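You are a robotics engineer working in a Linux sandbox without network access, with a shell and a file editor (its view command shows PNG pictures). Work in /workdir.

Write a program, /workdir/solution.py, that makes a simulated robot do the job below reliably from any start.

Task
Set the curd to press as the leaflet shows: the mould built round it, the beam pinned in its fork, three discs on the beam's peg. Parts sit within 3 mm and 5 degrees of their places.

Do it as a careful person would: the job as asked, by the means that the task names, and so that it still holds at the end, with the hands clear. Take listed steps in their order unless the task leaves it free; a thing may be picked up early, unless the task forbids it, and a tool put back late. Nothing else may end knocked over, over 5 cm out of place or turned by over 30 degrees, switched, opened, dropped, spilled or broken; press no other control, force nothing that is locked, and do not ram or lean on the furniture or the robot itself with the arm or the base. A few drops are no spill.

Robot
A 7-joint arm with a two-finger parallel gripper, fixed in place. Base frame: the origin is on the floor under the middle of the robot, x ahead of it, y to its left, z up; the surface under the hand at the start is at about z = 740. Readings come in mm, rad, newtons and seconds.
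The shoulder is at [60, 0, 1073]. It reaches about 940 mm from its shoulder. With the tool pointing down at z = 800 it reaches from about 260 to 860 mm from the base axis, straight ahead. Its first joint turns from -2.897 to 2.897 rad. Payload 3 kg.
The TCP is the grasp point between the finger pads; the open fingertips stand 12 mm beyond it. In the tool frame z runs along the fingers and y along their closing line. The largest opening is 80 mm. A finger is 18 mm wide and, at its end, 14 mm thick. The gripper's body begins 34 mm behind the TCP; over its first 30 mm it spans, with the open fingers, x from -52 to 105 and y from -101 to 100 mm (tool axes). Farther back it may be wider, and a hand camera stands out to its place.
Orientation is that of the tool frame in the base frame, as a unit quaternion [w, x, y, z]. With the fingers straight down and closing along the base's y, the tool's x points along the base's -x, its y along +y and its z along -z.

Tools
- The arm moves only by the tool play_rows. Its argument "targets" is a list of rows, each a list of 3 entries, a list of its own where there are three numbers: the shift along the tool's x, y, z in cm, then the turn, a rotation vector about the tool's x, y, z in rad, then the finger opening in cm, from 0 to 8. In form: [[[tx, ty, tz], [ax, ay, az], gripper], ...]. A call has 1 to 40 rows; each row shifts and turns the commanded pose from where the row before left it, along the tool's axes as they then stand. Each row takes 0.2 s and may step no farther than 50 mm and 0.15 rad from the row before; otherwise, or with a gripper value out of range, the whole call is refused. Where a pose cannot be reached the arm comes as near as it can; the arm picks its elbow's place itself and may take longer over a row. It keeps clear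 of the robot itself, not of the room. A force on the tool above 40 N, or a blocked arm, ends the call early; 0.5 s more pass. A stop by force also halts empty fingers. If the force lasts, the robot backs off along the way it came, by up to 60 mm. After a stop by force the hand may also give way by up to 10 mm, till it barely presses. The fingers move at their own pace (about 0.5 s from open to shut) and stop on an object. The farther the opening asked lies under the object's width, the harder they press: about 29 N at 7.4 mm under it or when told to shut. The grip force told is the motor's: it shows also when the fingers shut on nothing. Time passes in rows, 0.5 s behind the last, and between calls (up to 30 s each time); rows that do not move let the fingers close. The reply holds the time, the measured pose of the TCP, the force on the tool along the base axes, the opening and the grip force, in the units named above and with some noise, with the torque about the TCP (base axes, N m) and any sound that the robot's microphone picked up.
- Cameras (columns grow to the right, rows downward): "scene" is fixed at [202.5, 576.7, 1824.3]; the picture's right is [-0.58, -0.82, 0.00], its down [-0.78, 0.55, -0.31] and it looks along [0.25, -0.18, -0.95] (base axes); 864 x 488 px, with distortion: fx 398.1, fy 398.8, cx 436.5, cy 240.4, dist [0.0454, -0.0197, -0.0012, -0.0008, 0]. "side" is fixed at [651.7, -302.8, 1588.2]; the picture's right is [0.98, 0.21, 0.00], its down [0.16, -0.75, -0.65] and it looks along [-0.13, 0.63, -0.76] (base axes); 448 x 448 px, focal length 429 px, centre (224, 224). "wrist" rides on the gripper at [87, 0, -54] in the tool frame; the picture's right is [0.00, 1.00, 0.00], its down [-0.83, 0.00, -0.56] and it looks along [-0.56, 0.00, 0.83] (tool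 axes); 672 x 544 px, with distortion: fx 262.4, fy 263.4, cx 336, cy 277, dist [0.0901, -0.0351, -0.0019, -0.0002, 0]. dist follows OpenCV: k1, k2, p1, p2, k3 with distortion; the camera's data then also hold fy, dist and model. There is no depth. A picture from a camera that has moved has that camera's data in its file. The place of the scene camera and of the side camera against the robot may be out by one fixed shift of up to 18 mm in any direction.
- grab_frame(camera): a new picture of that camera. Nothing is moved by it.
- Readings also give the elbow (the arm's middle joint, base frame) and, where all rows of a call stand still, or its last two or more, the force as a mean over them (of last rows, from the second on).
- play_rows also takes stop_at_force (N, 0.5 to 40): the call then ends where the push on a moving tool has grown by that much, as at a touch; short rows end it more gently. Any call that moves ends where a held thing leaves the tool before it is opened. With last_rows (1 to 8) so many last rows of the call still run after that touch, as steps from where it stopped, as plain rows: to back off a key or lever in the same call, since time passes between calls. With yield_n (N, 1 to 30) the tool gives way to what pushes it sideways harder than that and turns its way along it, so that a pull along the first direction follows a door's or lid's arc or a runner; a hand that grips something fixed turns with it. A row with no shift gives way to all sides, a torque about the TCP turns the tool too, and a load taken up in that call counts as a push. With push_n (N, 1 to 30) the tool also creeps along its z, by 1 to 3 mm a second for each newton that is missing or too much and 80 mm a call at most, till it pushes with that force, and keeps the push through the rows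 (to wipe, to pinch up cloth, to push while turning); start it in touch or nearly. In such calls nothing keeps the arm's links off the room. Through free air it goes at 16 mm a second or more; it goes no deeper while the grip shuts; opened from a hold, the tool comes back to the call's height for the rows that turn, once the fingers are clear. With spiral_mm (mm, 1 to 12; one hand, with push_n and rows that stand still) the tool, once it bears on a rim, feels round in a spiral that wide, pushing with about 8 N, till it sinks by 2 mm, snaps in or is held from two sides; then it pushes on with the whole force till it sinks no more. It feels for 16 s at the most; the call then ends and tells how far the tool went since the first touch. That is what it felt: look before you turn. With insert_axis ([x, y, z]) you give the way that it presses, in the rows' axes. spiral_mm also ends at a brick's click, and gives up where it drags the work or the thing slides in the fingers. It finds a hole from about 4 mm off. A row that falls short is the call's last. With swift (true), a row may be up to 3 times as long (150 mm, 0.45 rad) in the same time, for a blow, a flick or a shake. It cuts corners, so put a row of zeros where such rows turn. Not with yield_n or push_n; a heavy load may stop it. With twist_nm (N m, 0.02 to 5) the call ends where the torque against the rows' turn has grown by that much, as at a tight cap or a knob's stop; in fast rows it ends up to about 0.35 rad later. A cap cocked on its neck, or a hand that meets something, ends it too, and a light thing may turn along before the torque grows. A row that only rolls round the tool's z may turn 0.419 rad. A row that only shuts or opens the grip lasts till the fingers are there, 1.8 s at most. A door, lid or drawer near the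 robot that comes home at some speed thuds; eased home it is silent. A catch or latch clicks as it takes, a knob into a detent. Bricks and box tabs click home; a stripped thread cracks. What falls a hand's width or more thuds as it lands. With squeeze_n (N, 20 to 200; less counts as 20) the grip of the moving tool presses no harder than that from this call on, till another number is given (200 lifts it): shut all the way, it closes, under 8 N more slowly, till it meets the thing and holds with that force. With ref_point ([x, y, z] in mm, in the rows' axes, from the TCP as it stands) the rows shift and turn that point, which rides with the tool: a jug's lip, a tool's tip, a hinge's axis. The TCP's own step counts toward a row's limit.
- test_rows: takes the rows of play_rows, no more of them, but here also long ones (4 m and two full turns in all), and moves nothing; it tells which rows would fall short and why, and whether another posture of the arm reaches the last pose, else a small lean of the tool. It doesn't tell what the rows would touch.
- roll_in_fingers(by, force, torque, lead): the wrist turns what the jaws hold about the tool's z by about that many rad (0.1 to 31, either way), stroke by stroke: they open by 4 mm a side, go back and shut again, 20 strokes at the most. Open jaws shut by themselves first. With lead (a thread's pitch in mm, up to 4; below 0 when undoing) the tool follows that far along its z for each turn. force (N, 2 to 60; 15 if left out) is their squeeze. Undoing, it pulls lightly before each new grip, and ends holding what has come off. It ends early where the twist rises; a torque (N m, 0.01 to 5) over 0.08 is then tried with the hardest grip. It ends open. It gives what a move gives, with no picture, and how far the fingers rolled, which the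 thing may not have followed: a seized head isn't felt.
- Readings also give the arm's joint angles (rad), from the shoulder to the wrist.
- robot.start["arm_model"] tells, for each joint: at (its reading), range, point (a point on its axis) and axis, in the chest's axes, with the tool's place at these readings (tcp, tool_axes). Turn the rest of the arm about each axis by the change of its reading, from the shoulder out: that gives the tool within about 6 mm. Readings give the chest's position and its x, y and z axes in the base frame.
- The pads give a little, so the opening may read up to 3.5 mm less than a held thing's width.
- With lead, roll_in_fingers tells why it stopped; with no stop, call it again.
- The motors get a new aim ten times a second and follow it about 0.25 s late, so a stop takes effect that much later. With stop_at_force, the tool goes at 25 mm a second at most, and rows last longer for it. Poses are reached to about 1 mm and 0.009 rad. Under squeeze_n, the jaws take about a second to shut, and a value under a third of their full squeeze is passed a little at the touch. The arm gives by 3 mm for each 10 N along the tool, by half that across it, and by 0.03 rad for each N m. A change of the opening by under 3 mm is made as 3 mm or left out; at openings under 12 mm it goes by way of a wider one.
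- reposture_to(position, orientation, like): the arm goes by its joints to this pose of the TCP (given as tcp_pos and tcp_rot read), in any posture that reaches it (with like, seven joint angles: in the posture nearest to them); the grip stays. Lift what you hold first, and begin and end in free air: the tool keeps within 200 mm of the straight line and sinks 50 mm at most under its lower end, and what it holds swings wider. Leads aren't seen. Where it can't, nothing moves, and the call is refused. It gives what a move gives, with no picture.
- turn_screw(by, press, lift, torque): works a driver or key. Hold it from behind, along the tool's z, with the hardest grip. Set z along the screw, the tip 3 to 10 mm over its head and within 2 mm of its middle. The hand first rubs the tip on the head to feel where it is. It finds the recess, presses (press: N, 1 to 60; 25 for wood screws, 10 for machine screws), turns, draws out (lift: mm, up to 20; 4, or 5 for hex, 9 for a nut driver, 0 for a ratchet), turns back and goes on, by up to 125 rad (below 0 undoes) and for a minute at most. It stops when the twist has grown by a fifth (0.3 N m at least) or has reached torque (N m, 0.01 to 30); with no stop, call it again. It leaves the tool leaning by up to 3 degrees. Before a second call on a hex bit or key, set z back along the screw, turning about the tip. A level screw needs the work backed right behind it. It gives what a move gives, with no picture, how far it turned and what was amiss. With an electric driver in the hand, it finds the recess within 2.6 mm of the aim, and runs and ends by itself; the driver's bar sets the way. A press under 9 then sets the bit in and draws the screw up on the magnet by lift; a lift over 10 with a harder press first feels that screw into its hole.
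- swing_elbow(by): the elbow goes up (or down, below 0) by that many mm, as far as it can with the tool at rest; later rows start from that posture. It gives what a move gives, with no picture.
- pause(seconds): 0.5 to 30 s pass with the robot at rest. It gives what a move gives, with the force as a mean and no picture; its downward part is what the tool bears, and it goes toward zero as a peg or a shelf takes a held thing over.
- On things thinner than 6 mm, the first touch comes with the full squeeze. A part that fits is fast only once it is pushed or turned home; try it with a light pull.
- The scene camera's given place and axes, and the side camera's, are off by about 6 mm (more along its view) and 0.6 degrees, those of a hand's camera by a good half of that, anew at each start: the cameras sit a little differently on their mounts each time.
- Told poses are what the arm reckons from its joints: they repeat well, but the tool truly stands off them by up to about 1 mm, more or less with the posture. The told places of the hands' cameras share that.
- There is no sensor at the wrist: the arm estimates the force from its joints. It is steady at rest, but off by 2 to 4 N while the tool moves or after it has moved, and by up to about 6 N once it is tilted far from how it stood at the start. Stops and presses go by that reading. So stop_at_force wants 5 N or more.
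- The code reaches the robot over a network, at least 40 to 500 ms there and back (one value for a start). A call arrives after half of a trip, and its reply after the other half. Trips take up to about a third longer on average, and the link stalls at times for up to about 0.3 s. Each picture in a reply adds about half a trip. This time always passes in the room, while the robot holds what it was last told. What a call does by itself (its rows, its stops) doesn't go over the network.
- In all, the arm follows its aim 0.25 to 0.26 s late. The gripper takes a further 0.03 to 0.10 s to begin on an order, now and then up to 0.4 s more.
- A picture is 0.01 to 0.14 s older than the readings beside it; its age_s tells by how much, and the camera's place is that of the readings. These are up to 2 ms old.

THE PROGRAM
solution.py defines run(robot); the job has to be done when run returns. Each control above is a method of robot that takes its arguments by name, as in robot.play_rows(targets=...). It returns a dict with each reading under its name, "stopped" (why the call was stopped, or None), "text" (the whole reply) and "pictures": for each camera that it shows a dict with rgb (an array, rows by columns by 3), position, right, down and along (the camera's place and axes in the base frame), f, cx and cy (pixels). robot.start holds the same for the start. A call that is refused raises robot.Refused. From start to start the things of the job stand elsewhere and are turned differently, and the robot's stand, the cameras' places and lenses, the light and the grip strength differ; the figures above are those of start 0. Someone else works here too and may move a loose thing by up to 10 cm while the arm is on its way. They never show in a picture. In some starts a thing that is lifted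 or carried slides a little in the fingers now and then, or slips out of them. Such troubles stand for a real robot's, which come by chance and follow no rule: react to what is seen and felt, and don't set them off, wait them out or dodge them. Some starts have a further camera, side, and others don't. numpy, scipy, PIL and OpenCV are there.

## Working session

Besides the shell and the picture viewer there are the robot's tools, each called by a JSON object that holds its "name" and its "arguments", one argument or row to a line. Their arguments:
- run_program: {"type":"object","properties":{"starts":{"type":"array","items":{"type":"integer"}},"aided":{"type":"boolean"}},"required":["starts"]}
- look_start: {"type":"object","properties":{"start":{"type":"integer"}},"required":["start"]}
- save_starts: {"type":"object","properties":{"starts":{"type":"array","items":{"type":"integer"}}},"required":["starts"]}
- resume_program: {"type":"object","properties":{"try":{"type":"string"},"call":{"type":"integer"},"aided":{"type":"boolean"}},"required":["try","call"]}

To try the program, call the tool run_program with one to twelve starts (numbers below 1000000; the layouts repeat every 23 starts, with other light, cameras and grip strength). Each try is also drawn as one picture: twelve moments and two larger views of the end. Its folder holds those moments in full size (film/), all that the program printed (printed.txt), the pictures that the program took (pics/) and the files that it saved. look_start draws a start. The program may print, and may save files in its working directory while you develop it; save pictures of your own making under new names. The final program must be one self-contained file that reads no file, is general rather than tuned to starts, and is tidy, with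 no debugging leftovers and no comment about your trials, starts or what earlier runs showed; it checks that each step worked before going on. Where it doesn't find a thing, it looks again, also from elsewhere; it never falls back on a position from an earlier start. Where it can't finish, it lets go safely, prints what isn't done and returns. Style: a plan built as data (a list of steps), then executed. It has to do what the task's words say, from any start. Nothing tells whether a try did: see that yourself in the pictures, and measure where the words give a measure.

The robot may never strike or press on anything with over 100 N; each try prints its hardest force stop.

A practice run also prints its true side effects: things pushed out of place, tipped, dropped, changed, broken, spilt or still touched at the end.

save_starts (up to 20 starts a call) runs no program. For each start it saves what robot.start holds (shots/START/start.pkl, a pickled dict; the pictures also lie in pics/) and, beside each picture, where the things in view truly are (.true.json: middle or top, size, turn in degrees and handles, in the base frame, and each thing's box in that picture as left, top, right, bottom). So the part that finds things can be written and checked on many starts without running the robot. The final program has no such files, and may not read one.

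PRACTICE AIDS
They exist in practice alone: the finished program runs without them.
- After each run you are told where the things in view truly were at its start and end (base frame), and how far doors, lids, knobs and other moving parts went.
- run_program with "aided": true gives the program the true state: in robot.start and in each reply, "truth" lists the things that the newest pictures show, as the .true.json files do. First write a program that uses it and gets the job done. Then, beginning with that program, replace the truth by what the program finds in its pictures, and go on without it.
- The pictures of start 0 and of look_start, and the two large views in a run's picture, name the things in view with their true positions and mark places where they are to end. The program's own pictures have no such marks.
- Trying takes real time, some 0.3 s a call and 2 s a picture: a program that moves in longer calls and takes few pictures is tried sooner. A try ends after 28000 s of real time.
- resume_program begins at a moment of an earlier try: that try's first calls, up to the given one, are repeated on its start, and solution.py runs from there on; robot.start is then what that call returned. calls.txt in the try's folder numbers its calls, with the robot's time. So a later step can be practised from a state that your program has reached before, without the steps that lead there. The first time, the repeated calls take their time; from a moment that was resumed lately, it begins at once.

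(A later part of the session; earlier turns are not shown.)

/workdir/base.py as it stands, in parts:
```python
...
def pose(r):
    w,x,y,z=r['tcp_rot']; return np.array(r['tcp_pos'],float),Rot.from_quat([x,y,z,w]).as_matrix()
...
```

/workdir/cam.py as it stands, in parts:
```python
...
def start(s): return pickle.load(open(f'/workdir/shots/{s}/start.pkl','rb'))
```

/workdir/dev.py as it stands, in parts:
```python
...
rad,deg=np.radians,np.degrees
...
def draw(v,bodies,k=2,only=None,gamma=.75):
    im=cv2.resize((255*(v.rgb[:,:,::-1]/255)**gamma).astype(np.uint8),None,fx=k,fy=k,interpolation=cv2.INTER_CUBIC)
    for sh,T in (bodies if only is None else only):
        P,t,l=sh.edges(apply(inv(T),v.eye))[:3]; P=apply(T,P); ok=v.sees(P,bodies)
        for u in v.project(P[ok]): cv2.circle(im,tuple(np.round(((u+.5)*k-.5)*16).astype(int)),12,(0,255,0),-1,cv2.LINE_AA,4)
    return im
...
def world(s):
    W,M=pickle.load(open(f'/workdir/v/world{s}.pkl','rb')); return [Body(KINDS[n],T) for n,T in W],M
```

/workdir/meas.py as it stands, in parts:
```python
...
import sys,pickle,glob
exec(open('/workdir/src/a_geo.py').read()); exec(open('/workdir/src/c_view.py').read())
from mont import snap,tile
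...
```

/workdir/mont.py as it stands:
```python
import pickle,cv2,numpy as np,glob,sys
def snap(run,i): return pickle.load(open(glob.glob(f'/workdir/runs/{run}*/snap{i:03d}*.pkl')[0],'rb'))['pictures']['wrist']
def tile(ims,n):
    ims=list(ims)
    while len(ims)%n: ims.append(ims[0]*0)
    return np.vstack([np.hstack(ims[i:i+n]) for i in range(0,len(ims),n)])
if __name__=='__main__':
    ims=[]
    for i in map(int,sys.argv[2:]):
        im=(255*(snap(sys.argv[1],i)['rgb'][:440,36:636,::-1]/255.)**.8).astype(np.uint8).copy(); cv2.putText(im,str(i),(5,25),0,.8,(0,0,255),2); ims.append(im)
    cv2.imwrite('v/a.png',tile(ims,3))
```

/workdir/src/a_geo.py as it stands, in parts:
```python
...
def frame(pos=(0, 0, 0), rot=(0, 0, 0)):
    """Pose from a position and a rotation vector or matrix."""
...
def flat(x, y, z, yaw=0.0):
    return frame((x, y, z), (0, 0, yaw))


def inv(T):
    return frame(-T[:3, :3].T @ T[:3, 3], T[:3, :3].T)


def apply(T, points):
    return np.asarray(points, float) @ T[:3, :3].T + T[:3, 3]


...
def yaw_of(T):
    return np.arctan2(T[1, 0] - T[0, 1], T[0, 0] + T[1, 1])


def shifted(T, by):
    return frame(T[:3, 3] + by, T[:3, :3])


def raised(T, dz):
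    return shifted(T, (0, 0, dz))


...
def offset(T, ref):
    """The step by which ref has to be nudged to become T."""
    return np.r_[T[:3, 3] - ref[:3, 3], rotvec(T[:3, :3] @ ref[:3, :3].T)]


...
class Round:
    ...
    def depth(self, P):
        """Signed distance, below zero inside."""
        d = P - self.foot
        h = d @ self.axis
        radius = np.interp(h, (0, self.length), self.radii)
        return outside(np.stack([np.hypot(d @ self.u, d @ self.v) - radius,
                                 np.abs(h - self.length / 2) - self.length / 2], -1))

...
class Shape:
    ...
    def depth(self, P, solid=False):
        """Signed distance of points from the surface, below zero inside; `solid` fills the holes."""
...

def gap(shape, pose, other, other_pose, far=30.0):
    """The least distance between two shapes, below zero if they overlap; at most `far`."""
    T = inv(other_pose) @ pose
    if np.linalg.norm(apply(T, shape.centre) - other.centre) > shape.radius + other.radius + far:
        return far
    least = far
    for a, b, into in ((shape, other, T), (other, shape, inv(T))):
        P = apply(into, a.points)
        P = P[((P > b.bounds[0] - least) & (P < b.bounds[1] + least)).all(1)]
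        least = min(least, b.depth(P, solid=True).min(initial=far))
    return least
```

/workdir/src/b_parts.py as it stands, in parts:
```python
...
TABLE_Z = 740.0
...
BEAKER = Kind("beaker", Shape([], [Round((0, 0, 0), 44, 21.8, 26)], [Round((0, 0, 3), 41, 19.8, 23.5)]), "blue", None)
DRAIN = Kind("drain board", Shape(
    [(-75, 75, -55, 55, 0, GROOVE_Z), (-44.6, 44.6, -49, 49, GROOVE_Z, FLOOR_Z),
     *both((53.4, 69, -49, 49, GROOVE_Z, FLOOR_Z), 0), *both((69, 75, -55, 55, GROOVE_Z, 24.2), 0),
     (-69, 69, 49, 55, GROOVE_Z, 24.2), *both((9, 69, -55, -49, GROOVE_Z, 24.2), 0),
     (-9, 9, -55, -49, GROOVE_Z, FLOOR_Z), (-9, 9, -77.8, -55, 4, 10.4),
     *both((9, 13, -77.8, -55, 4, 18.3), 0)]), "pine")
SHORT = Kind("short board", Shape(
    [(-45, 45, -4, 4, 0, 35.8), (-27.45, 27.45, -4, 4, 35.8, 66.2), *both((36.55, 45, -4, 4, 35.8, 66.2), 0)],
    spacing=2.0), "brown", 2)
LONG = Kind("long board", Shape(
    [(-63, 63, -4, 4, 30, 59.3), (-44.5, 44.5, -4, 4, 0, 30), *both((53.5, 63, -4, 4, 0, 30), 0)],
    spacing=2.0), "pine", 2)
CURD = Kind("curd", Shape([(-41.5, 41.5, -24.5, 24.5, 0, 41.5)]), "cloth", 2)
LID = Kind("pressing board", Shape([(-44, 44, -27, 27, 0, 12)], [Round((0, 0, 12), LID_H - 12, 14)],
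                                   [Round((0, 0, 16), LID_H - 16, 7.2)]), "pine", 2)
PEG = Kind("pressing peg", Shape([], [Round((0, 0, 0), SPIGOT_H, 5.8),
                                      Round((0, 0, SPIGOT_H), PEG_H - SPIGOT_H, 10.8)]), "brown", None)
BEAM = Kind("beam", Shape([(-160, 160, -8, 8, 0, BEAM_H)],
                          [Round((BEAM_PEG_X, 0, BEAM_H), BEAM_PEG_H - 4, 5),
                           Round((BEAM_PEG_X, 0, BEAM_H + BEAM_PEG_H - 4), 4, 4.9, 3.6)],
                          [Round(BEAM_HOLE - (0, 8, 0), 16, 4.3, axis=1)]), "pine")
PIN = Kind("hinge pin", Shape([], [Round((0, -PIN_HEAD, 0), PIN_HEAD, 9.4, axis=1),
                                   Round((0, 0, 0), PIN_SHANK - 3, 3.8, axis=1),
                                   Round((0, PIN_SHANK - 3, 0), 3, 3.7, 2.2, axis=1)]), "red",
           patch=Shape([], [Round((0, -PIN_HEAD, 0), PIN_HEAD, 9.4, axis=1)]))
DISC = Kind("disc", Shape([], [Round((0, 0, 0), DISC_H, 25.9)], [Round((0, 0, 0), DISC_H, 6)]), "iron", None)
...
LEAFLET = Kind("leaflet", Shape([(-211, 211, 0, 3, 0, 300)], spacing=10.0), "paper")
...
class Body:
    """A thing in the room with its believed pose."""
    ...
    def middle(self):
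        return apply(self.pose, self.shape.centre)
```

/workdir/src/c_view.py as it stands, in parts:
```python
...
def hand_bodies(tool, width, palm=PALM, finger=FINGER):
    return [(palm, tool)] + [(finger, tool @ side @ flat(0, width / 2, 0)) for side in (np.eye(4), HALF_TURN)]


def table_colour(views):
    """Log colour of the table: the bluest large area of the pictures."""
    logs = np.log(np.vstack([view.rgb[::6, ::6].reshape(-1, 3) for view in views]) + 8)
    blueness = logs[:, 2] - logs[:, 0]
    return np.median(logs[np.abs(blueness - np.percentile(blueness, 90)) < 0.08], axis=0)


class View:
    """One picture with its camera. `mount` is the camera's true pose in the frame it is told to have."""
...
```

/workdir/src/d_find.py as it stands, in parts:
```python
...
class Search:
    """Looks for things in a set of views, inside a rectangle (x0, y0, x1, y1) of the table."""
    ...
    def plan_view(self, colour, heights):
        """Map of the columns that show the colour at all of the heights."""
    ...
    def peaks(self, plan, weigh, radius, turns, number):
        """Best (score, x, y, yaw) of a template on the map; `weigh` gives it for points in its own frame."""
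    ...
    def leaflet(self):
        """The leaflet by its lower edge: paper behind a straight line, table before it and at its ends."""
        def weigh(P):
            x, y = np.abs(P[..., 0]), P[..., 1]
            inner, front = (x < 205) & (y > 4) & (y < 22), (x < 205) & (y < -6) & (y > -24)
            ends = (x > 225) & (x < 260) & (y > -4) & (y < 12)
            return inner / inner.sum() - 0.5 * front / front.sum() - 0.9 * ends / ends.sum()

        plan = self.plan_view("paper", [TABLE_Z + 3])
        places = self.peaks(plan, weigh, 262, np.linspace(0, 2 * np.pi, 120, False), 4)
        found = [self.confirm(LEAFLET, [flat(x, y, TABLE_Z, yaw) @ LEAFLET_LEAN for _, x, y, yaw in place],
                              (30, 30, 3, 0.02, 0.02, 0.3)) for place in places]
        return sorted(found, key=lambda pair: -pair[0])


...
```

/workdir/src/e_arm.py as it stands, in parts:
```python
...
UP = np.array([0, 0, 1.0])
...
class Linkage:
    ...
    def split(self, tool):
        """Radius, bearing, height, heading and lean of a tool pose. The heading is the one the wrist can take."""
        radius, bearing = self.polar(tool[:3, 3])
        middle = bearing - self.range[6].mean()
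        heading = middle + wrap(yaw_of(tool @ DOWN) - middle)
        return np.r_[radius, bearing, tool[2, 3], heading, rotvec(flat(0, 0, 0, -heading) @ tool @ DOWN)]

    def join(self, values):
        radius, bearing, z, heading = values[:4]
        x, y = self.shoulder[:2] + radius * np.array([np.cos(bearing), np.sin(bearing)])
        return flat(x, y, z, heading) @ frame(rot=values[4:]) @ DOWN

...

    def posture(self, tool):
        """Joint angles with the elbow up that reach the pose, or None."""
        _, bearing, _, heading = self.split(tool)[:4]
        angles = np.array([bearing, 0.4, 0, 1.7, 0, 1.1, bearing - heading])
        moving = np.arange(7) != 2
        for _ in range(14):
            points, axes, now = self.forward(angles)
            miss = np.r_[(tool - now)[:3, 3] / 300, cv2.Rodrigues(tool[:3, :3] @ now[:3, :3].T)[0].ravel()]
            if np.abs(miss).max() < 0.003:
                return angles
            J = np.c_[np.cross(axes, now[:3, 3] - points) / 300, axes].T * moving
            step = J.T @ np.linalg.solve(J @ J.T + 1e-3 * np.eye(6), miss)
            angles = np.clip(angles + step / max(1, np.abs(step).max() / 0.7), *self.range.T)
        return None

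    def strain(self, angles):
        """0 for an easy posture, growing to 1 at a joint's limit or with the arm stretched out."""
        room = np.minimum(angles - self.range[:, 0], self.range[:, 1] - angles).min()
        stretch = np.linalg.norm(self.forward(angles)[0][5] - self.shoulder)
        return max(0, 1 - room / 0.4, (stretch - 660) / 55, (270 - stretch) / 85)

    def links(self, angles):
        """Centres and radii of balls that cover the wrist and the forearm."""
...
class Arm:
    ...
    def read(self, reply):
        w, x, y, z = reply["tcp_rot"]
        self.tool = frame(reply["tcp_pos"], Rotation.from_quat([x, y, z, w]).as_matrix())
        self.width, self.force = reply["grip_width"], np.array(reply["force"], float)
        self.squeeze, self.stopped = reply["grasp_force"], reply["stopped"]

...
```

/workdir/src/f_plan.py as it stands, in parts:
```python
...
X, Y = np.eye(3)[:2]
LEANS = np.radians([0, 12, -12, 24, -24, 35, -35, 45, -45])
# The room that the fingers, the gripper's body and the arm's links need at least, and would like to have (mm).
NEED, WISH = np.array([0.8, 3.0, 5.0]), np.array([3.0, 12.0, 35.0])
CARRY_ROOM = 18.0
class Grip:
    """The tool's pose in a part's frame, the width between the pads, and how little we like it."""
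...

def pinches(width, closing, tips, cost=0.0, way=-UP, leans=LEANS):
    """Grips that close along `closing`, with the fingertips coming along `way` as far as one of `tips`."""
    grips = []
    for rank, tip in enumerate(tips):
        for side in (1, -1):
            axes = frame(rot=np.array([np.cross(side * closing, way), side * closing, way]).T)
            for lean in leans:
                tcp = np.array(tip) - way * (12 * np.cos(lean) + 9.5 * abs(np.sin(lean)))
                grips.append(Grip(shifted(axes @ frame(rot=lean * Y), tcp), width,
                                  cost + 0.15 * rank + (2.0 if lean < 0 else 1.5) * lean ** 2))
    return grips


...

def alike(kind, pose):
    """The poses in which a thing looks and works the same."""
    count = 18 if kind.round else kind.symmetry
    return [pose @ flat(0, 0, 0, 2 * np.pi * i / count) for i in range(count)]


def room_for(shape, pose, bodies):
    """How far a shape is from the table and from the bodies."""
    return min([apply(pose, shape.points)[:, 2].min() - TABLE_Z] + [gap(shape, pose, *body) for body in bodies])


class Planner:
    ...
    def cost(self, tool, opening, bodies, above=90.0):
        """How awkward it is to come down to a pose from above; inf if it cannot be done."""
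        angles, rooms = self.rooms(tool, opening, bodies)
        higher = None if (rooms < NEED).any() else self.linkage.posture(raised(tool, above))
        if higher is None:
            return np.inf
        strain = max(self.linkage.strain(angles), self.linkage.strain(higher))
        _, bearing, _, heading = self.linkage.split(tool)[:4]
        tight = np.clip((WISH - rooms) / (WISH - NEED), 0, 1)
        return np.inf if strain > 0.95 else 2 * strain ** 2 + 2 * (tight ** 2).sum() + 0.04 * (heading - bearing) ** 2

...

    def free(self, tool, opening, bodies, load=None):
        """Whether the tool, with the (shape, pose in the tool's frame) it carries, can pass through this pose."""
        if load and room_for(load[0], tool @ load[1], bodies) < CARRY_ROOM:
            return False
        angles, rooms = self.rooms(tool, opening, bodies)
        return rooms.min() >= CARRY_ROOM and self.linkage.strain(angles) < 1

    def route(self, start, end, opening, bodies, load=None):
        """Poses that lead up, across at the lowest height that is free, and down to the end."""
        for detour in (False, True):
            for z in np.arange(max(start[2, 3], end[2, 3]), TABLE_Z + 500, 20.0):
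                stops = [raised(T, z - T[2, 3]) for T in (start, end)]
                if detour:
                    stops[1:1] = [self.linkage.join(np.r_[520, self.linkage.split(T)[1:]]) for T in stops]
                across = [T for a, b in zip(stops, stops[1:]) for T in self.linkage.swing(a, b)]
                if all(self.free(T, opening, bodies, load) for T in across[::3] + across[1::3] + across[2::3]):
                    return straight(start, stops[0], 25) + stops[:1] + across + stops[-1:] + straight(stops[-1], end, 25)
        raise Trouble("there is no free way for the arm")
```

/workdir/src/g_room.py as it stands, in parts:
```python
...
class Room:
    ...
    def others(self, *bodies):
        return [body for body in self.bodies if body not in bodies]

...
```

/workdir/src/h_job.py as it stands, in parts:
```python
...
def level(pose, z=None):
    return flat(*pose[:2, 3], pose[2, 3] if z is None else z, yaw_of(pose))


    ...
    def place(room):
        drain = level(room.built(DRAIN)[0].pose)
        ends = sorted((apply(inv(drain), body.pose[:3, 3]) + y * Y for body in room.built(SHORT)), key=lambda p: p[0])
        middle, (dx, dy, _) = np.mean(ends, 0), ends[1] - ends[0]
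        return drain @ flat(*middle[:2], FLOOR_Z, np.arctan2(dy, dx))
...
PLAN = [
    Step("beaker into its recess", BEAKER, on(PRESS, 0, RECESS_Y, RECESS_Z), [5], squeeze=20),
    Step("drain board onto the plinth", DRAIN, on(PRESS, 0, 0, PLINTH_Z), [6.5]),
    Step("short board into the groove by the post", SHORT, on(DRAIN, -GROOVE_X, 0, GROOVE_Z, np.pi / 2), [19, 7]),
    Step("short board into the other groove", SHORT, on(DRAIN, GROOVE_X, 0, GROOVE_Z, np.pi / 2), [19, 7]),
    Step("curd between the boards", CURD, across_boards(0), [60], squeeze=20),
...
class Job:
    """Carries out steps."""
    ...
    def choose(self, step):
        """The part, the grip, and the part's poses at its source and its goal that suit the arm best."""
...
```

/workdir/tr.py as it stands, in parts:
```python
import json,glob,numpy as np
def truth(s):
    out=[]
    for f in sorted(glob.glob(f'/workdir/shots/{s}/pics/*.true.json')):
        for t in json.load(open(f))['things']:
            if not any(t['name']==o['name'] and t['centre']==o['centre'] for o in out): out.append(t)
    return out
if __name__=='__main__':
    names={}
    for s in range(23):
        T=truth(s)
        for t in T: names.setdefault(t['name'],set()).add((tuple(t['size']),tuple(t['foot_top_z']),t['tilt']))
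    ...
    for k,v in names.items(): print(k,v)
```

View /workdir/v/a.png

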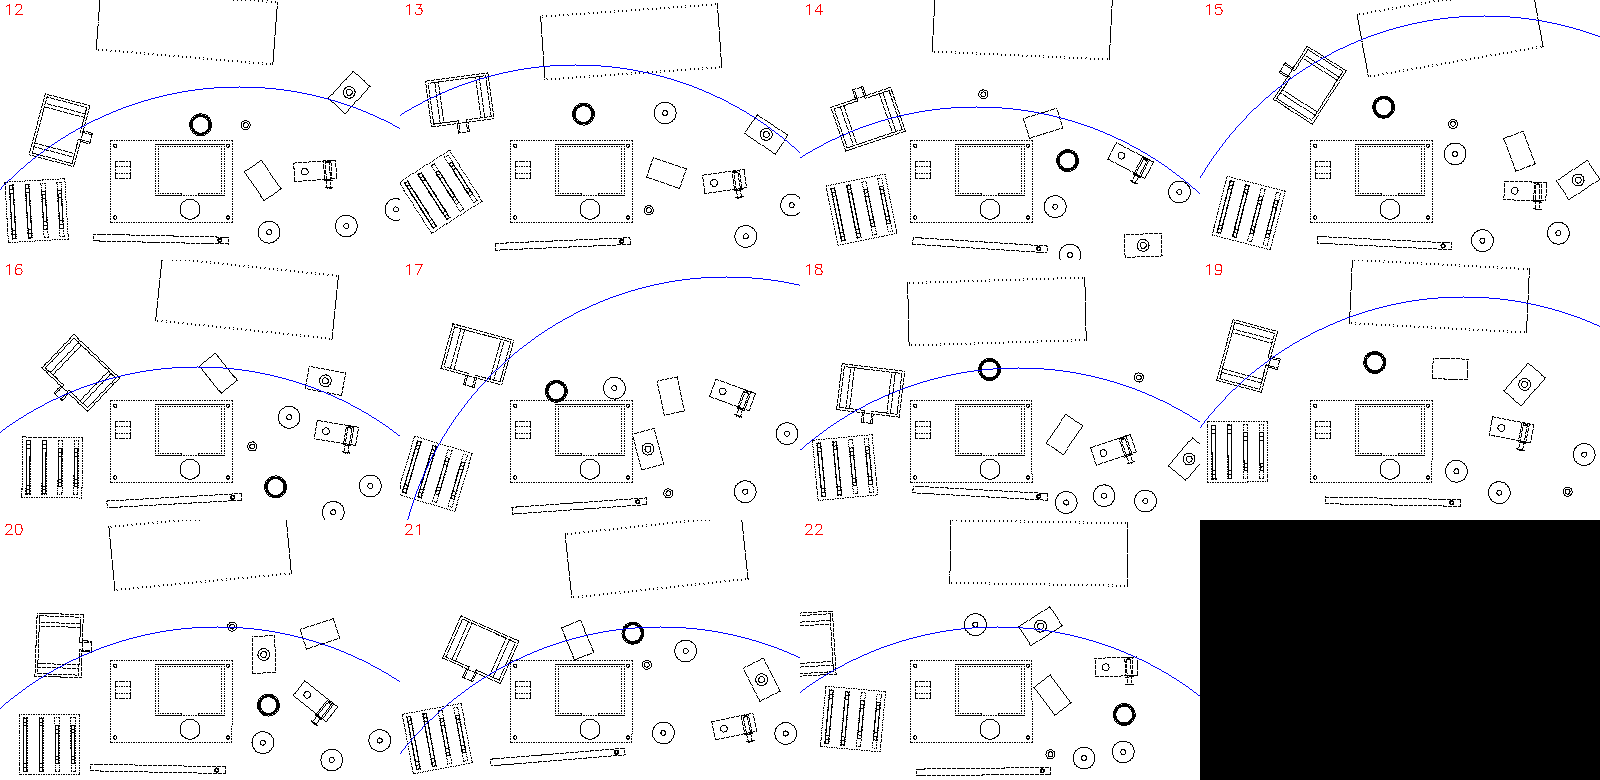

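```bash
cd /workdir; ls runs/013_start17/pics | head -12; cat runs/013_start17/pics/$(ls runs/013_start17/pics | grep wrist.json | sed -n 3p) | tr -d ' \n' | cut -c1-600; echo; head -5 runs/013_start17/calls.txt | cut -c1-200; cat >> dev.py <<'E'
def pic(f):
    d=json.load(open(f[:-4]+'.json')); d=d.get('camera',d) if isinstance(d.get('camera'),dict) else d
    d['rgb']=cv2.imread(f)[:,:,::-1]; return d
def run_views(run,M=None,width=80):
    V=[View(pic(f),width,M) for f in sorted(glob.glob(f'/workdir/runs/{run}/pics/*wrist.png'))[1:]]
    tab=table_colour(V[:10])
    for v in V: v.table=tab
    return V
E
cat > /tmp/q.py <<'E'
import sys; sys.path.insert(0,'/workdir')
from dev import *
for s in (12,13,14,17,18,20,22):
    W,M=world(s); print(s,W[1].middle.round(),deg(yaw_of(W[1].pose)).round())
W,M=world(17); V=run_views('013_start17',M); S=Search(V[:10],(-200,-700,1150,1150),W[:1])
print([(round(a,2),T[:3,3].round(),deg(yaw_of(T)).round()) for a,T in S.leaflet()])
pl=S.plan_view('paper',[743]); pl=cv2.cvtColor((cv2.resize(pl,(672,544))*255).astype(np.uint8),cv2.COLOR_GRAY2BGR)
cv2.imwrite('v/a.png',tile([cv2.resize(draw(V[i],W),(672,544),interpolation=cv2.INTER_AREA) for i in (1,2,7)]+[pl],2))
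E
export OMP_NUM_THREADS=1; python3 /tmp/q.py
```

```text
000_scene.json
000_scene.png
000_side.json
000_side.png
000_wrist.json
000_wrist.png
005_wrist.json
005_wrist.png
009_wrist.json
009_wrist.png
013_wrist.json
013_wrist.png
{"position":[578.1,-60.4,1140.4],"right":[0.1175,0.9931,-0.0076],"down":[0.948,-0.1099,0.2985],"along":[0.2956,-0.0423,-0.9544],"f":262.4,"cx":336.0,"cy":277.0,"fy":263.4,"dist":[0.0901,-0.0351,-0.0019,-0.0002,0],"model":"radial","age_s":0.019}

1 1.4 s play_rows
2 7.3 s play_rows
3 8.7 s play_rows
4 9.1 s grab_frame
5 12.7 s play_rows
12 [631. 747. 873.] -50.0
13 [749. 503. 872.] -41.0
14 [834. 621. 872.] -48.0
17 [186. 613. 868.] 90.0
18 [675. 687. 873.] -43.0
20 [715. 716. 873.] -40.0
22 [811. 611. 872.] -46.0
[(np.float64(0.63), array([262., 613., 739.]), np.float64(90.0)), (np.float64(0.0), array([1148.,   45.,  743.]), np.float64(93.0)), (np.float64(0.0), array([1138., -318.,  743.]), np.float64(84.0)), (np.float64(0.0), array([-117.,  783.,  743.]), np.float64(-97.0))]
```

View /workdir/v/a.png

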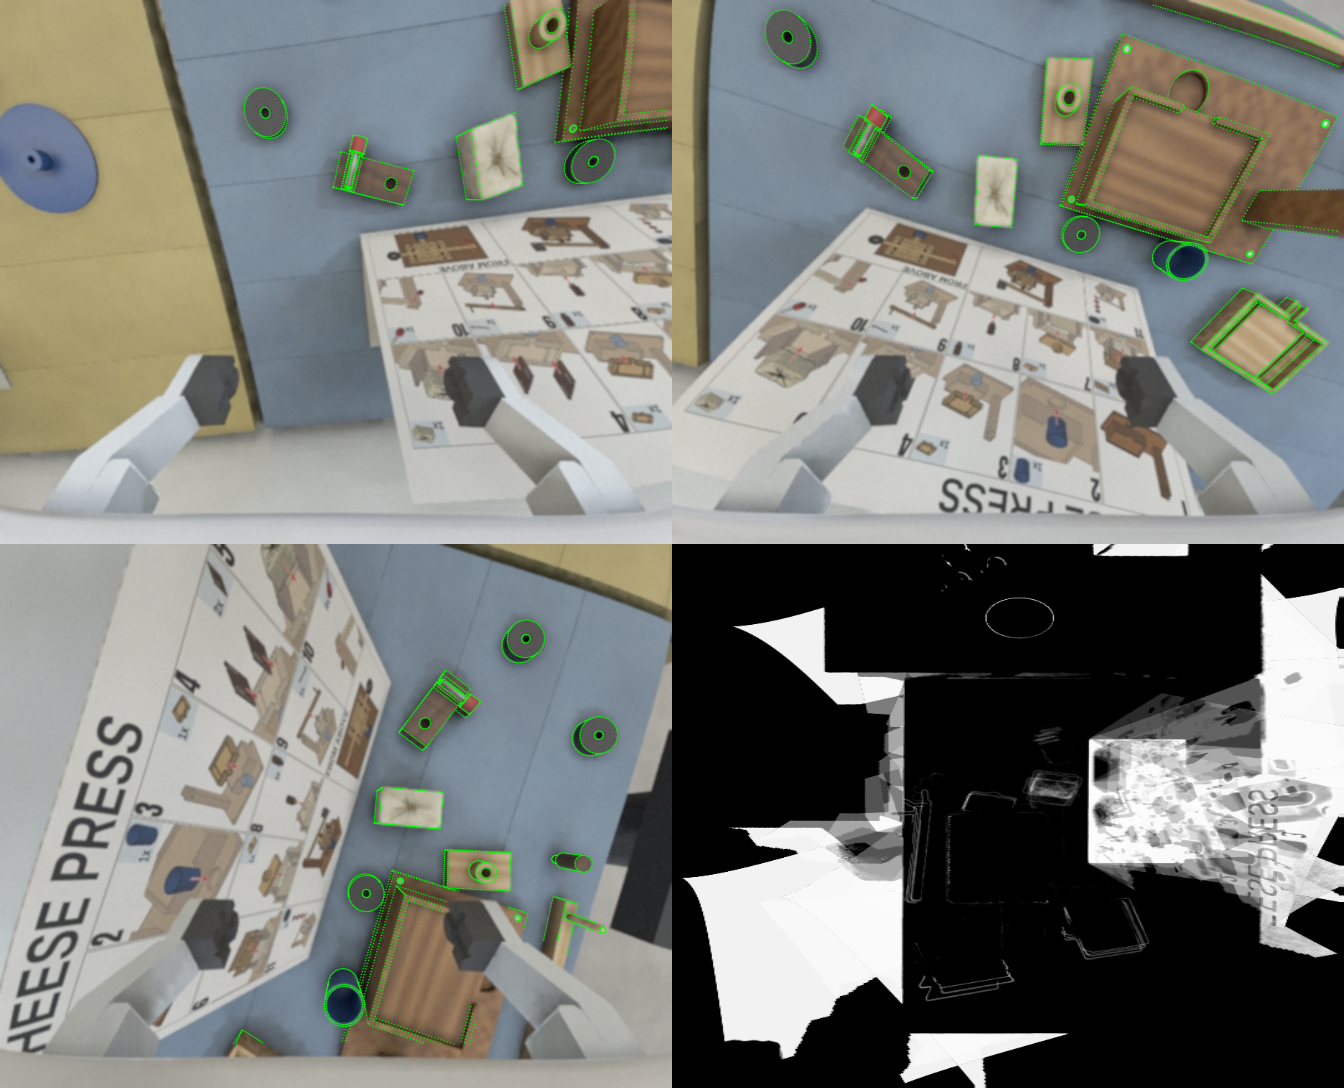

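```bash
cd /workdir; python3 - <<'E'
p='src/d_find.py'; s=open(p).read()
s=s.replace('''        """The leaflet by its lower edge: paper behind a straight line, table before it and at its ends."""''','''        """The leaflet by its lower edge: table before a straight line and at its ends, but none behind it."""''')
s=s.replace('''            ends = (x > 225) & (x < 260) & (y > -4) & (y < 12)
            return inner / inner.sum() - 0.5 * front / front.sum() - 0.9 * ends / ends.sum()

        plan = self.plan_view("paper", [TABLE_Z + 3])
        places = self.peaks(plan, weigh, 262, np.linspace(0, 2 * np.pi, 120, False), 4)''','''            ends = (x > 220) & (x < 250) & (y > 0) & (y < 22)
            return 0.4 * front / front.sum() + 0.6 * ends / ends.sum() - inner / inner.sum()

        plan = self.plan_view("table", [TABLE_Z + 3])
        places = self.peaks(plan, weigh, 252, np.linspace(0, 2 * np.pi, 120, False), 3)''')
open(p,'w').write(s)
p='src/f_plan.py'; s=open(p).read()
a=s.index('def pinches'); b=s.index('def alike')
s=s[:a]+'''def pinches(width, closing, tips, way=-UP, leans=LEANS):
    """Grips that close along `closing`, with the fingertips coming along `way` as far as one of `tips`.
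    A tip is x, y, z and its cost."""
    grips = []
    for *tip, cost in tips:
        for side in (1, -1):
            axes = frame(rot=np.array([np.cross(side * closing, way), side * closing, way]).T)
            for lean in leans:
                tcp = np.array(tip) - way * (12 * np.cos(lean) + 9.5 * abs(np.sin(lean)))
                grips.append(Grip(shifted(axes @ frame(rot=lean * Y), tcp), width,
                                  cost + (2.0 if lean < 0 else 1.5) * lean ** 2))
    return grips


GRIPS = {
    BEAKER: pinches(51, Y, [(0, 0, 26, 0), (0, 0, 33, 0.7)]),
    DRAIN: (pinches(6, Y, [(x, 52, 13.6, abs(x) / 50) for x in (0, 18, -18, 36, -36, 55, -55)])
            + pinches(6, X, [(x, y, 13.6, 0.8 + abs(y) / 60) for x in (72, -72) for y in (0, 18, -18, 35, -35)])
            + pinches(6, Y, [(x, -52, 13.6, 0.6 + abs(x) / 60) for x in (26, -26, 55, -55)])
            + pinches(26, X, [(0, -68, 8.5, 1.5)])),
    SHORT: pinches(8, Y, [(x, 0, 47, abs(x) / 30) for x in (0, 10, -10, 18, -18, 25, -25, 32, -32)]),
    LONG: pinches(8, Y, [(x, 0, 46.5, abs(x) / 40) for x in (0, 14, -14, 28, -28)]),
    CURD: pinches(50, Y, [(x, 0, z, abs(x) / 20 + (z - 16) / 15) for x in (0, 10, -10, 20, -20) for z in (16, 23, 29)]),
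    LID: [grip for turn in np.radians([0, 90, 22.5, -22.5, 45, -45, 67.5, -67.5])
          for grip in pinches(28, flat(0, 0, 0, turn)[:3, 0], [(0, 0, 17.5, 0)])],
    PEG: pinches(21.6, Y, [(0, 0, 22, 0), (0, 0, 29, 0.6)]),
    BEAM: pinches(16, Y, [(x, 0, z, abs(x - 8) / 60 + (z - 4) / 10) for x in range(-92, 110, 20) for z in (4, 11)]),
    PIN: pinches(18.8, X, [(0, -11.5, -8, 0), (0, -14, -8, 0.4)]),
    DISC: pinches(51.8, Y, [(0, 0, 2, 0), (0, 0, 5, 1), (0, 0, 7.5, 3)]),
}


'''+s[b:]
s=s.replace('LEANS = np.radians([0, 12, -12, 24, -24, 35, -35, 45, -45])','LEANS = np.radians([0, 8, -8, 16, -16, 25, -25, 35, -35, 45, -45])')
s=s.replace('count = 18 if kind.round','count = 24 if kind.round')
open(p,'w').write(s)
E
cat > /tmp/q.py <<'E'
import sys; sys.path.insert(0,'/workdir')
from dev import *
for s in map(int,sys.argv[1:]):
    W,M=world(s); V=run_views(('011' if s<12 else '013')+f'_start{s}',M); S=Search(V[:10],(-300,-700,1150,1150),W[:1])
    c=S.leaflet(); print(s,[round(float(a),2) for a,T in c],np.linalg.norm(c[0][1][:3,3]-W[1].pose[:3,3]).round(),end=' | ',flush=True)
    if s==17:
        W[1].pose=c[0][1]; pickle.dump(([(b.kind.name,b.pose) for b in W],M),open(f'v/world{s}.pkl','wb'))
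E
export OMP_NUM_THREADS=1 OPENBLAS_NUM_THREADS=1; (python3 /tmp/q.py $(seq 0 11) > /tmp/o1 2>&1 &  python3 /tmp/q.py $(seq 12 22) > /tmp/o2 2>&1; wait); cat /tmp/o1 /tmp/o2; echo
cat > t_plan.py <<'E'
from dev import *
class FakeRobot:
    def __init__(s,i): s.start=pickle.load(open(f'/workdir/shots/{i}/start.pkl','rb'))
def job_for(s):
    J=Job(FakeRobot(s)); R=J.room; R.bodies,M=world(s)
    for b in R.bodies:
        if b.kind is not LEAFLET: b.pose=level(b.pose,{SHORT:746,LONG:746,PIN:762}.get(b.kind,740))
    return J
if __name__=='__main__':
  for s in map(int,sys.argv[1:]):
    J=job_for(s); R=J.room; out=[]; t0=time.time(); W0=[Body(b.kind,b.pose) for b in R.bodies]
    for st in PLAN:
        try:
            b,g,turn=J.choose(st); goal=st.place(R)@turn; tool=b.pose@g.pose
            c1=J.planner.cost(tool,g.width+10,R.bodies); c2=J.planner.cost(goal@g.pose,g.width+10,R.others(b))
            lean=deg(np.arctan2(g.pose[2,0],-g.pose[2,2])); msg='%s %d %.1f/%.1f/%.1f'%(b.kind.name[:5]+b.kind.name[-1],round(lean),g.cost,c1,c2) if g.cost+c1+c2>2 else ''
        except Trouble as e:
            b=[b for b in R.bodies if b.kind is st.kind and not b.built][0]; goal=st.place(R); msg='**'+st.kind.name
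        if msg:
            best=min((g.cost+J.planner.cost(T@g.pose,g.width+10,W0),round(deg(np.arctan2(g.pose[2,0],-g.pose[2,2])))) for g in GRIPS[b.kind] for T in alike(b.kind,b.pose)); out.append(msg+' early %.1f(%d)'%best)
        b.pose=goal; b.built=True
    print(s,'%.0fs'%(time.time()-t0),' | '.join(out),flush=True)
E
(python3 t_plan.py $(seq 0 11) > /tmp/o1 2>&1 &  python3 t_plan.py $(seq 12 22) > /tmp/o2 2>&1; wait); cat /tmp/o1 /tmp/o2
```

```text
0 [0.78, 0.01, 0.01] 1.0 | 1 [0.74, 0.15, 0.03] 0.0 | 2 [0.78, 0.01, 0.01] 0.0 | 3 [0.79, 0.19, 0.02] 0.0 | 4 [0.78, 0.24, 0.01] 2.0 | 5 [0.69, 0.02, 0.01] 0.0 | 6 [0.77, 0.01, 0.01] 0.0 | 7 [0.79, 0.02, 0.01] 0.0 | 8 [0.77, 0.21, 0.02] 0.0 | 9 [0.73, 0.02, 0.01] 5.0 | 10 [0.72, 0.22, 0.01] 0.0 | 11 [0.82, 0.01, 0.01] 0.0 | 12 [0.8, 0.01, 0.01] 0.0 | 13 [0.76, 0.23, 0.04] 0.0 | 14 [0.8, 0.27, 0.01] 0.0 | 15 [0.78, 0.16, 0.01] 1.0 | 16 [0.77, 0.01, 0.01] 0.0 | 17 [0.81, 0.25, 0.01] 578.0 | 18 [0.78, 0.02, 0.01] 0.0 | 19 [0.77, 0.01, 0.0] 0.0 | 20 [0.78, 0.02, 0.01] 1.0 | 21 [0.78, 0.01, 0.01] 0.0 | 22 [0.8, 0.31, 0.02] 0.0 | 
Still running in the background as job /tmp/bash_jobs.1000/55067a3b3f3d (pid 3560).
```

```bash
cat /tmp/o1 /tmp/o2
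```

```text
0 49s draind 8 1.1/1.9/0.1 early 2.7(25) | **beam early inf(-45) | discc 45 0.9/1.1/0.1 early 0.6(-8)
1 40s 
2 50s draind 25 0.6/2.8/0.4 early 3.0(0) | **curd early 4.1(16) | **beam early inf(-45)
3 47s **curd early 0.9(0)
4 39s draind 25 0.3/1.9/0.1 early 2.1(25)
5 67s draind 8 1.5/2.2/0.3 early 2.6(25) | **curd early inf(-45) | **pressing board early 2.0(35) | **disc early inf(-45)
6 46s beaker -8 0.7/1.9/0.0 early 2.7(-8) | **drain board early inf(-45)
7 63s draind 16 0.8/2.8/0.2 early 3.5(16) | curdd -25 2.2/1.7/0.7 early 0.9(0) | beamm 8 2.4/0.7/0.1 early 3.1(8) | discc -16 3.2/4.2/0.0 early 0.9(8)
8 38s draind 16 0.1/2.2/0.1 early 2.3(16) | **curd early 1.9(-16) | pressd 35 0.6/1.2/0.3 early 1.7(35)
9 30s 
10 44s draind 25 1.0/2.7/0.1 early 3.7(25) | **curd early inf(-45) | pressd 16 0.1/2.0/0.3 early 1.5(25)
11 49s **drain board early 5.0(0) | **beam early inf(-45)
12 31s draind 25 0.6/2.9/0.4 early 3.2(25)
13 30s 
14 39s 
15 42s 
16 43s draind -8 1.5/1.8/0.0 early 3.4(-8) | curdd -8 1.9/0.6/0.1 early 1.1(-8)
17 68s draind -25 1.5/2.9/0.0 early 4.4(-25) | **long board early inf(-45) | **disc early 1.3(0)
18 43s draind 0 1.5/0.5/0.7 early 2.0(0) | **beam early inf(-45)
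19 37s draind 0 1.5/0.8/0.3 early 2.3(0) | beamm 25 0.6/1.6/0.1 early 1.3(25)
20 34s draind 25 0.6/2.7/0.4 early 2.2(-8)
21 36s **drain board early inf(-45) | curdd 0 1.4/1.2/0.1 early 1.5(-8)
22 47s draind 25 0.6/1.8/0.1 early 2.5(25) | **disc early 5.5(35)
```

```bash
cd /workdir; python3 - <<'E'
p='src/f_plan.py'; s=open(p).read()
s=s.replace('for x in range(-92, 110, 20) for z in (4, 11)]','for x in range(-97, 100, 15)\n                          for z in (4, 10, 15)]')
a=s.index('def room_for'); b=s.index('    def free(')
s=s[:a]+'''def lowest(shape, pose):
    return (shape.points @ pose[2, :3]).min() + pose[2, 3]


def room_for(shape, pose, bodies, enough=30.0):
    """How far a shape is from the table and from the bodies, up to `enough`."""
    least = min(lowest(shape, pose) - TABLE_Z, enough)
    for body in bodies:
        if least > 0:
            least = gap(shape, pose, *body, least)
    return least


class Move:
    """A way to take a part from the pose `source` to the pose `goal`: it is gripped at `pick`, from `opening`."""

    def __init__(self, cost=np.inf, grip=None, source=None, pick=None, opening=0.0, goal=None):
        self.cost, self.grip, self.source, self.pick, self.opening, self.goal = cost, grip, source, pick, opening, goal


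class Planner:
    """Finds poses and ways that the arm can take without touching anything."""

    def __init__(self, linkage):
        self.linkage = linkage

    def link_room(self, angles, bodies):
        centres, radii = self.linkage.links(angles)
        heights = np.array([body.shape.centre @ body.pose[2, :3] + body.pose[2, 3] + body.shape.radius for body in bodies])
        tall = [body for body, top in zip(bodies, heights) if top + WISH[2] > (centres[:, 2] - radii).min()]
        distances = [centres[:, 2] - TABLE_Z] + [shape.depth(apply(inv(T), centres), solid=True) for shape, T in tall]
        return (np.min(distances, 0) - radii).min()

    def cost(self, tool, opening, bodies):
        """How awkward it is to come down to a pose from above; inf if it cannot be done."""
        if not self.linkage.may_reach(tool):
            return np.inf
        rooms = WISH.copy()
        for i, (shape, T) in zip((1, 0, 0), hand_bodies(tool, opening)):
            rooms[i] = room_for(shape, T, bodies, rooms[i])
            if rooms[i] < NEED[i]:
                return np.inf
        angles, above = self.linkage.posture(tool), self.linkage.posture(raised(tool, 90))
        if angles is None or above is None:
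            return np.inf
        rooms[2], strain = self.link_room(angles, bodies), max(self.linkage.strain(angles), self.linkage.strain(above))
        if rooms[2] < NEED[2] or strain > 1:
            return np.inf
        _, bearing, _, heading = self.linkage.split(tool)[:4]
        tight = np.clip((WISH - rooms) / (WISH - NEED), 0, 1)
        return 2 * strain ** 2 + 2 * (tight ** 2).sum() + 0.04 * (heading - bearing) ** 2

    def pick(self, kind, grip, source, bodies, play, limit):
        """The best way to close a grip on a part. With the hand rolled, the closing pads tip the part up."""
        best, bottom = Move(limit), lowest(kind.shape, source)
        around = bodies + [Body(kind, source)]
        for roll in ROLLS.get(kind, (0,)):
            extra = grip.cost + (roll != 0) + (roll / 0.2) ** 2
            for T in alike(kind, source) if extra < best.cost else ():
                tool = T @ grip.pose
                side = tool[:3, 1] * np.sign(roll)
                pivot = frame(np.r_[tool[:2, 3] + side[:2] * grip.width / 2, bottom])
                tip = pivot @ frame(rot=np.cross(UP, side) * abs(roll)) @ inv(pivot)
                opening = min(80, grip.width + 2 * (play + (tool[2, 3] + 10 - bottom) * abs(roll)))
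                if lowest(kind.shape, tip @ T) > bottom - 1.5:
                    cost = extra + self.cost(tip @ tool, opening, around)
                    if cost < best.cost:
                        best = Move(cost, grip, T, tip @ tool, opening)
        return best

    def transfer(self, kind, source, goals, bodies, play, run_up=np.zeros(3), limit=np.inf):
        """The best move of a part to one of the goals, which it comes to from `run_up` beside."""
        best = Move(limit)
        for grip in sorted(GRIPS[kind], key=lambda grip: grip.cost):
            move = self.pick(kind, grip, source, bodies, play, best.cost - 0.05)
            for goal in goals if move.grip else ():
                for T in alike(kind, goal):
                    cost = move.cost + max(self.cost(shifted(T @ grip.pose, share * run_up), grip.width + 2 * play,
                                                     bodies + [Body(kind, goal)]) for share in range(1 + run_up.any()))
                    if cost < best.cost:
                        best = Move(cost, grip, move.source, move.pick, move.opening, T)
        return best

'''+s[b:]
a=s.index('        angles, rooms = self.rooms(tool, opening, bodies)\n        return rooms.min()'); b=s.index('    def route(')
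s=s[:a]+'''        if any(room_for(shape, T, bodies, CARRY_ROOM) < CARRY_ROOM for shape, T in hand_bodies(tool, opening)):
            return False
        angles = self.linkage.posture(tool)
        return angles is not None and self.linkage.strain(angles) < 1 and self.link_room(angles, bodies) > CARRY_ROOM

'''+s[b:]
s=s.replace('''

def alike''','''ROLLS = {SHORT: (0, 0.1, -0.1), LONG: (0, 0.1, -0.1), CURD: (0, 0.1, -0.1, 0.2, -0.2),
         DRAIN: (0, 0.1, -0.1, 0.2, -0.2, 0.3, -0.3)}


def alike''').replace('}\nROLLS','}\nROLLS').replace('}\n\nROLLS','}\nROLLS')
open(p,'w').write(s)
p='src/e_arm.py'; s=open(p).read()
s=s.replace('''    def posture(self, tool):''','''    def may_reach(self, tool):
        """A quick test that rules out poses which are plainly too far."""
        wrist = apply(tool, (0, 0, -207)) - self.shoulder
        ahead = abs(wrist @ tool[:3, 2])
        return np.hypot(ahead, np.sqrt(wrist @ wrist - ahead ** 2) - 88) < 718

    def posture(self, tool):''')
open(p,'w').write(s)
p='src/a_geo.py'; s=open(p).read()
a=s.index('def gap(')
s=s[:a]+'''def gap(shape, pose, other, other_pose, far):
    """The least distance between two shapes, below zero if they overlap; at most `far`."""
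    apart = pose[:3, :3] @ shape.centre + pose[:3, 3] - other_pose[:3, :3] @ other.centre - other_pose[:3, 3]
    if apart @ apart > (shape.radius + other.radius + far) ** 2:
        return far
    T = inv(other_pose) @ pose
    for a, b, into in ((shape, other, T), (other, shape, inv(T))):
        P = apply(into, a.points)
        P = P[((P > b.bounds[0] - far) & (P < b.bounds[1] + far)).all(1)]
        if len(P):
            far = min(far, b.depth(P, solid=True).min())
    return far


'''
open(p,'w').write(s)
E
cat > t_plan.py <<'E'
from dev import *
class FakeRobot:
    def __init__(s,i): s.start=pickle.load(open(f'/workdir/shots/{i}/start.pkl','rb'))
def job_for(s):
    J=Job(FakeRobot(s)); R=J.room; R.bodies,M=world(s)
    for b in R.bodies:
        if b.kind is not LEAFLET: b.pose=level(b.pose,{SHORT:746,LONG:746,PIN:762}.get(b.kind,740))
    return J
def desc(m): return 'inf' if m.grip is None else '%.1f(l%d r%d %s)'%(m.cost,round(deg(np.arctan2(m.grip.pose[2,0],-m.grip.pose[2,2]))),round(deg(np.linalg.norm(offset(m.pick,m.source@m.grip.pose)[3:]))),m.grip.pose[:3,3].round().astype(int))
if __name__=='__main__':
  for s in map(int,sys.argv[1:]):
    J=job_for(s); R=J.room; out=[]; t0=time.time(); W0=[Body(b.kind,b.pose) for b in R.bodies]
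    for st in PLAN:
        goal=st.place(R); run_up=-goal[:3,:3]@st.way*st.gates[0]*(st.way[2]==0)
        m,b=min(((J.planner.transfer(b.kind,b.pose,[goal],R.others(b),st.play,run_up),b) for b in R.bodies if b.kind is st.kind and not b.built),key=lambda p:p[0].cost)
        if m.cost>2.5:
            e=Move(); O=[w for w in W0 if not np.allclose(w.pose,b.pose)]
            for g in sorted(GRIPS[b.kind],key=lambda g:g.cost):
                x=J.planner.pick(b.kind,g,b.pose,O,st.play,e.cost)
                if x.grip: e=x
            out.append('%s %s early %s'%(b.kind.name,desc(m),desc(e)))
        b.pose=goal; b.built=True
    print(s,'%.0fs'%(time.time()-t0),' | '.join(out),flush=True)
E
export OMP_NUM_THREADS=1 OPENBLAS_NUM_THREADS=1; (python3 t_plan.py 0 2 3 5 6 7 8 > /tmp/o1 2>&1 &  python3 t_plan.py 10 11 17 18 21 22 > /tmp/o2 2>&1; wait); cat /tmp/o1 /tmp/o2
```

```text
0 31s drain board 4.1(l8 r0 [-26 -52  27]) early 2.7(l25 r0 [-72   0  28]) | beam 4.0(l16 r0 [-67   0  29]) early 3.9(l16 r0 [-67   0  29])
2 32s drain board 4.9(l25 r0 [-18  52  28]) early 2.6(l8 r6 [-72   0  27]) | curd 7.2(l8 r11 [20  0 42]) early 2.4(l16 r6 [ 0  0 43]) | beam 2.9(l16 r0 [-7  0 29]) early 2.9(l16 r0 [-7  0 29])
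3 24s curd 2.8(l0 r11 [ 0  0 35]) early 0.9(l0 r0 [ 0  0 41])
5 24s drain board 4.0(l25 r6 [ 26 -52  28]) early 2.6(l25 r0 [-72   0  28]) | curd 2.5(l-8 r11 [ 0  0 29]) early 2.4(l-8 r11 [ 0  0 29]) | pressing board 3.6(l-25 r0 [ 0  0 32]) early 2.0(l35 r0 [ 0  0 33]) | disc inf early inf
6 27s beaker 2.7(l8 r0 [ 0  0 46]) early 2.7(l-8 r0 [ 0  0 46]) | drain board 5.9(l8 r11 [ 55 -52  27]) early 5.5(l8 r11 [ 55 -52  27])
7 24s drain board 4.6(l16 r6 [-36  52  28]) early 3.2(l16 r6 [-55  52  28]) | beam 3.2(l-8 r0 [98  0 17]) early 2.7(l-8 r0 [98  0 17]) | disc 4.6(l-16 r0 [ 0  0 16]) early 0.9(l8 r0 [ 0  0 15])
8 30s drain board 3.5(l16 r0 [ 0 52 28]) early 2.3(l16 r0 [ 0 52 28]) | curd 5.0(l-25 r11 [ 0  0 44]) early 1.8(l-8 r6 [ 0  0 36])
10 28s drain board 4.2(l25 r6 [36 52 28]) early 3.1(l25 r6 [36 52 28]) | curd inf early inf
11 23s drain board 7.3(l25 r11 [-26 -52  28]) early 4.5(l0 r0 [-72   0  26]) | beam 4.0(l16 r0 [-67   0  29]) early 4.0(l16 r0 [-67   0  29])
17 25s drain board 5.1(l16 r6 [ 72 -18  28]) early 4.2(l16 r6 [ 72 -18  28]) | long board 2.9(l-8 r6 [ 0  0 60]) early inf | disc inf early 1.3(l0 r0 [ 0  0 14])
18 29s drain board 2.7(l0 r0 [  0 -68  20]) early 2.0(l0 r0 [  0 -68  20]) | beam 4.3(l16 r0 [-82   0  29]) early 4.2(l16 r0 [-82   0  29])
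21 27s drain board 9.1(l-8 r6 [ 55 -52  27]) early 7.7(l-8 r6 [ 55 -52  27]) | curd 2.7(l0 r0 [10  0 41]) early 1.5(l-8 r0 [ 0  0 36])
22 23s drain board 3.6(l25 r6 [18 52 28]) early 2.4(l25 r6 [18 52 28]) | disc inf early 5.5(l35 r0 [ 0  0 20])
```

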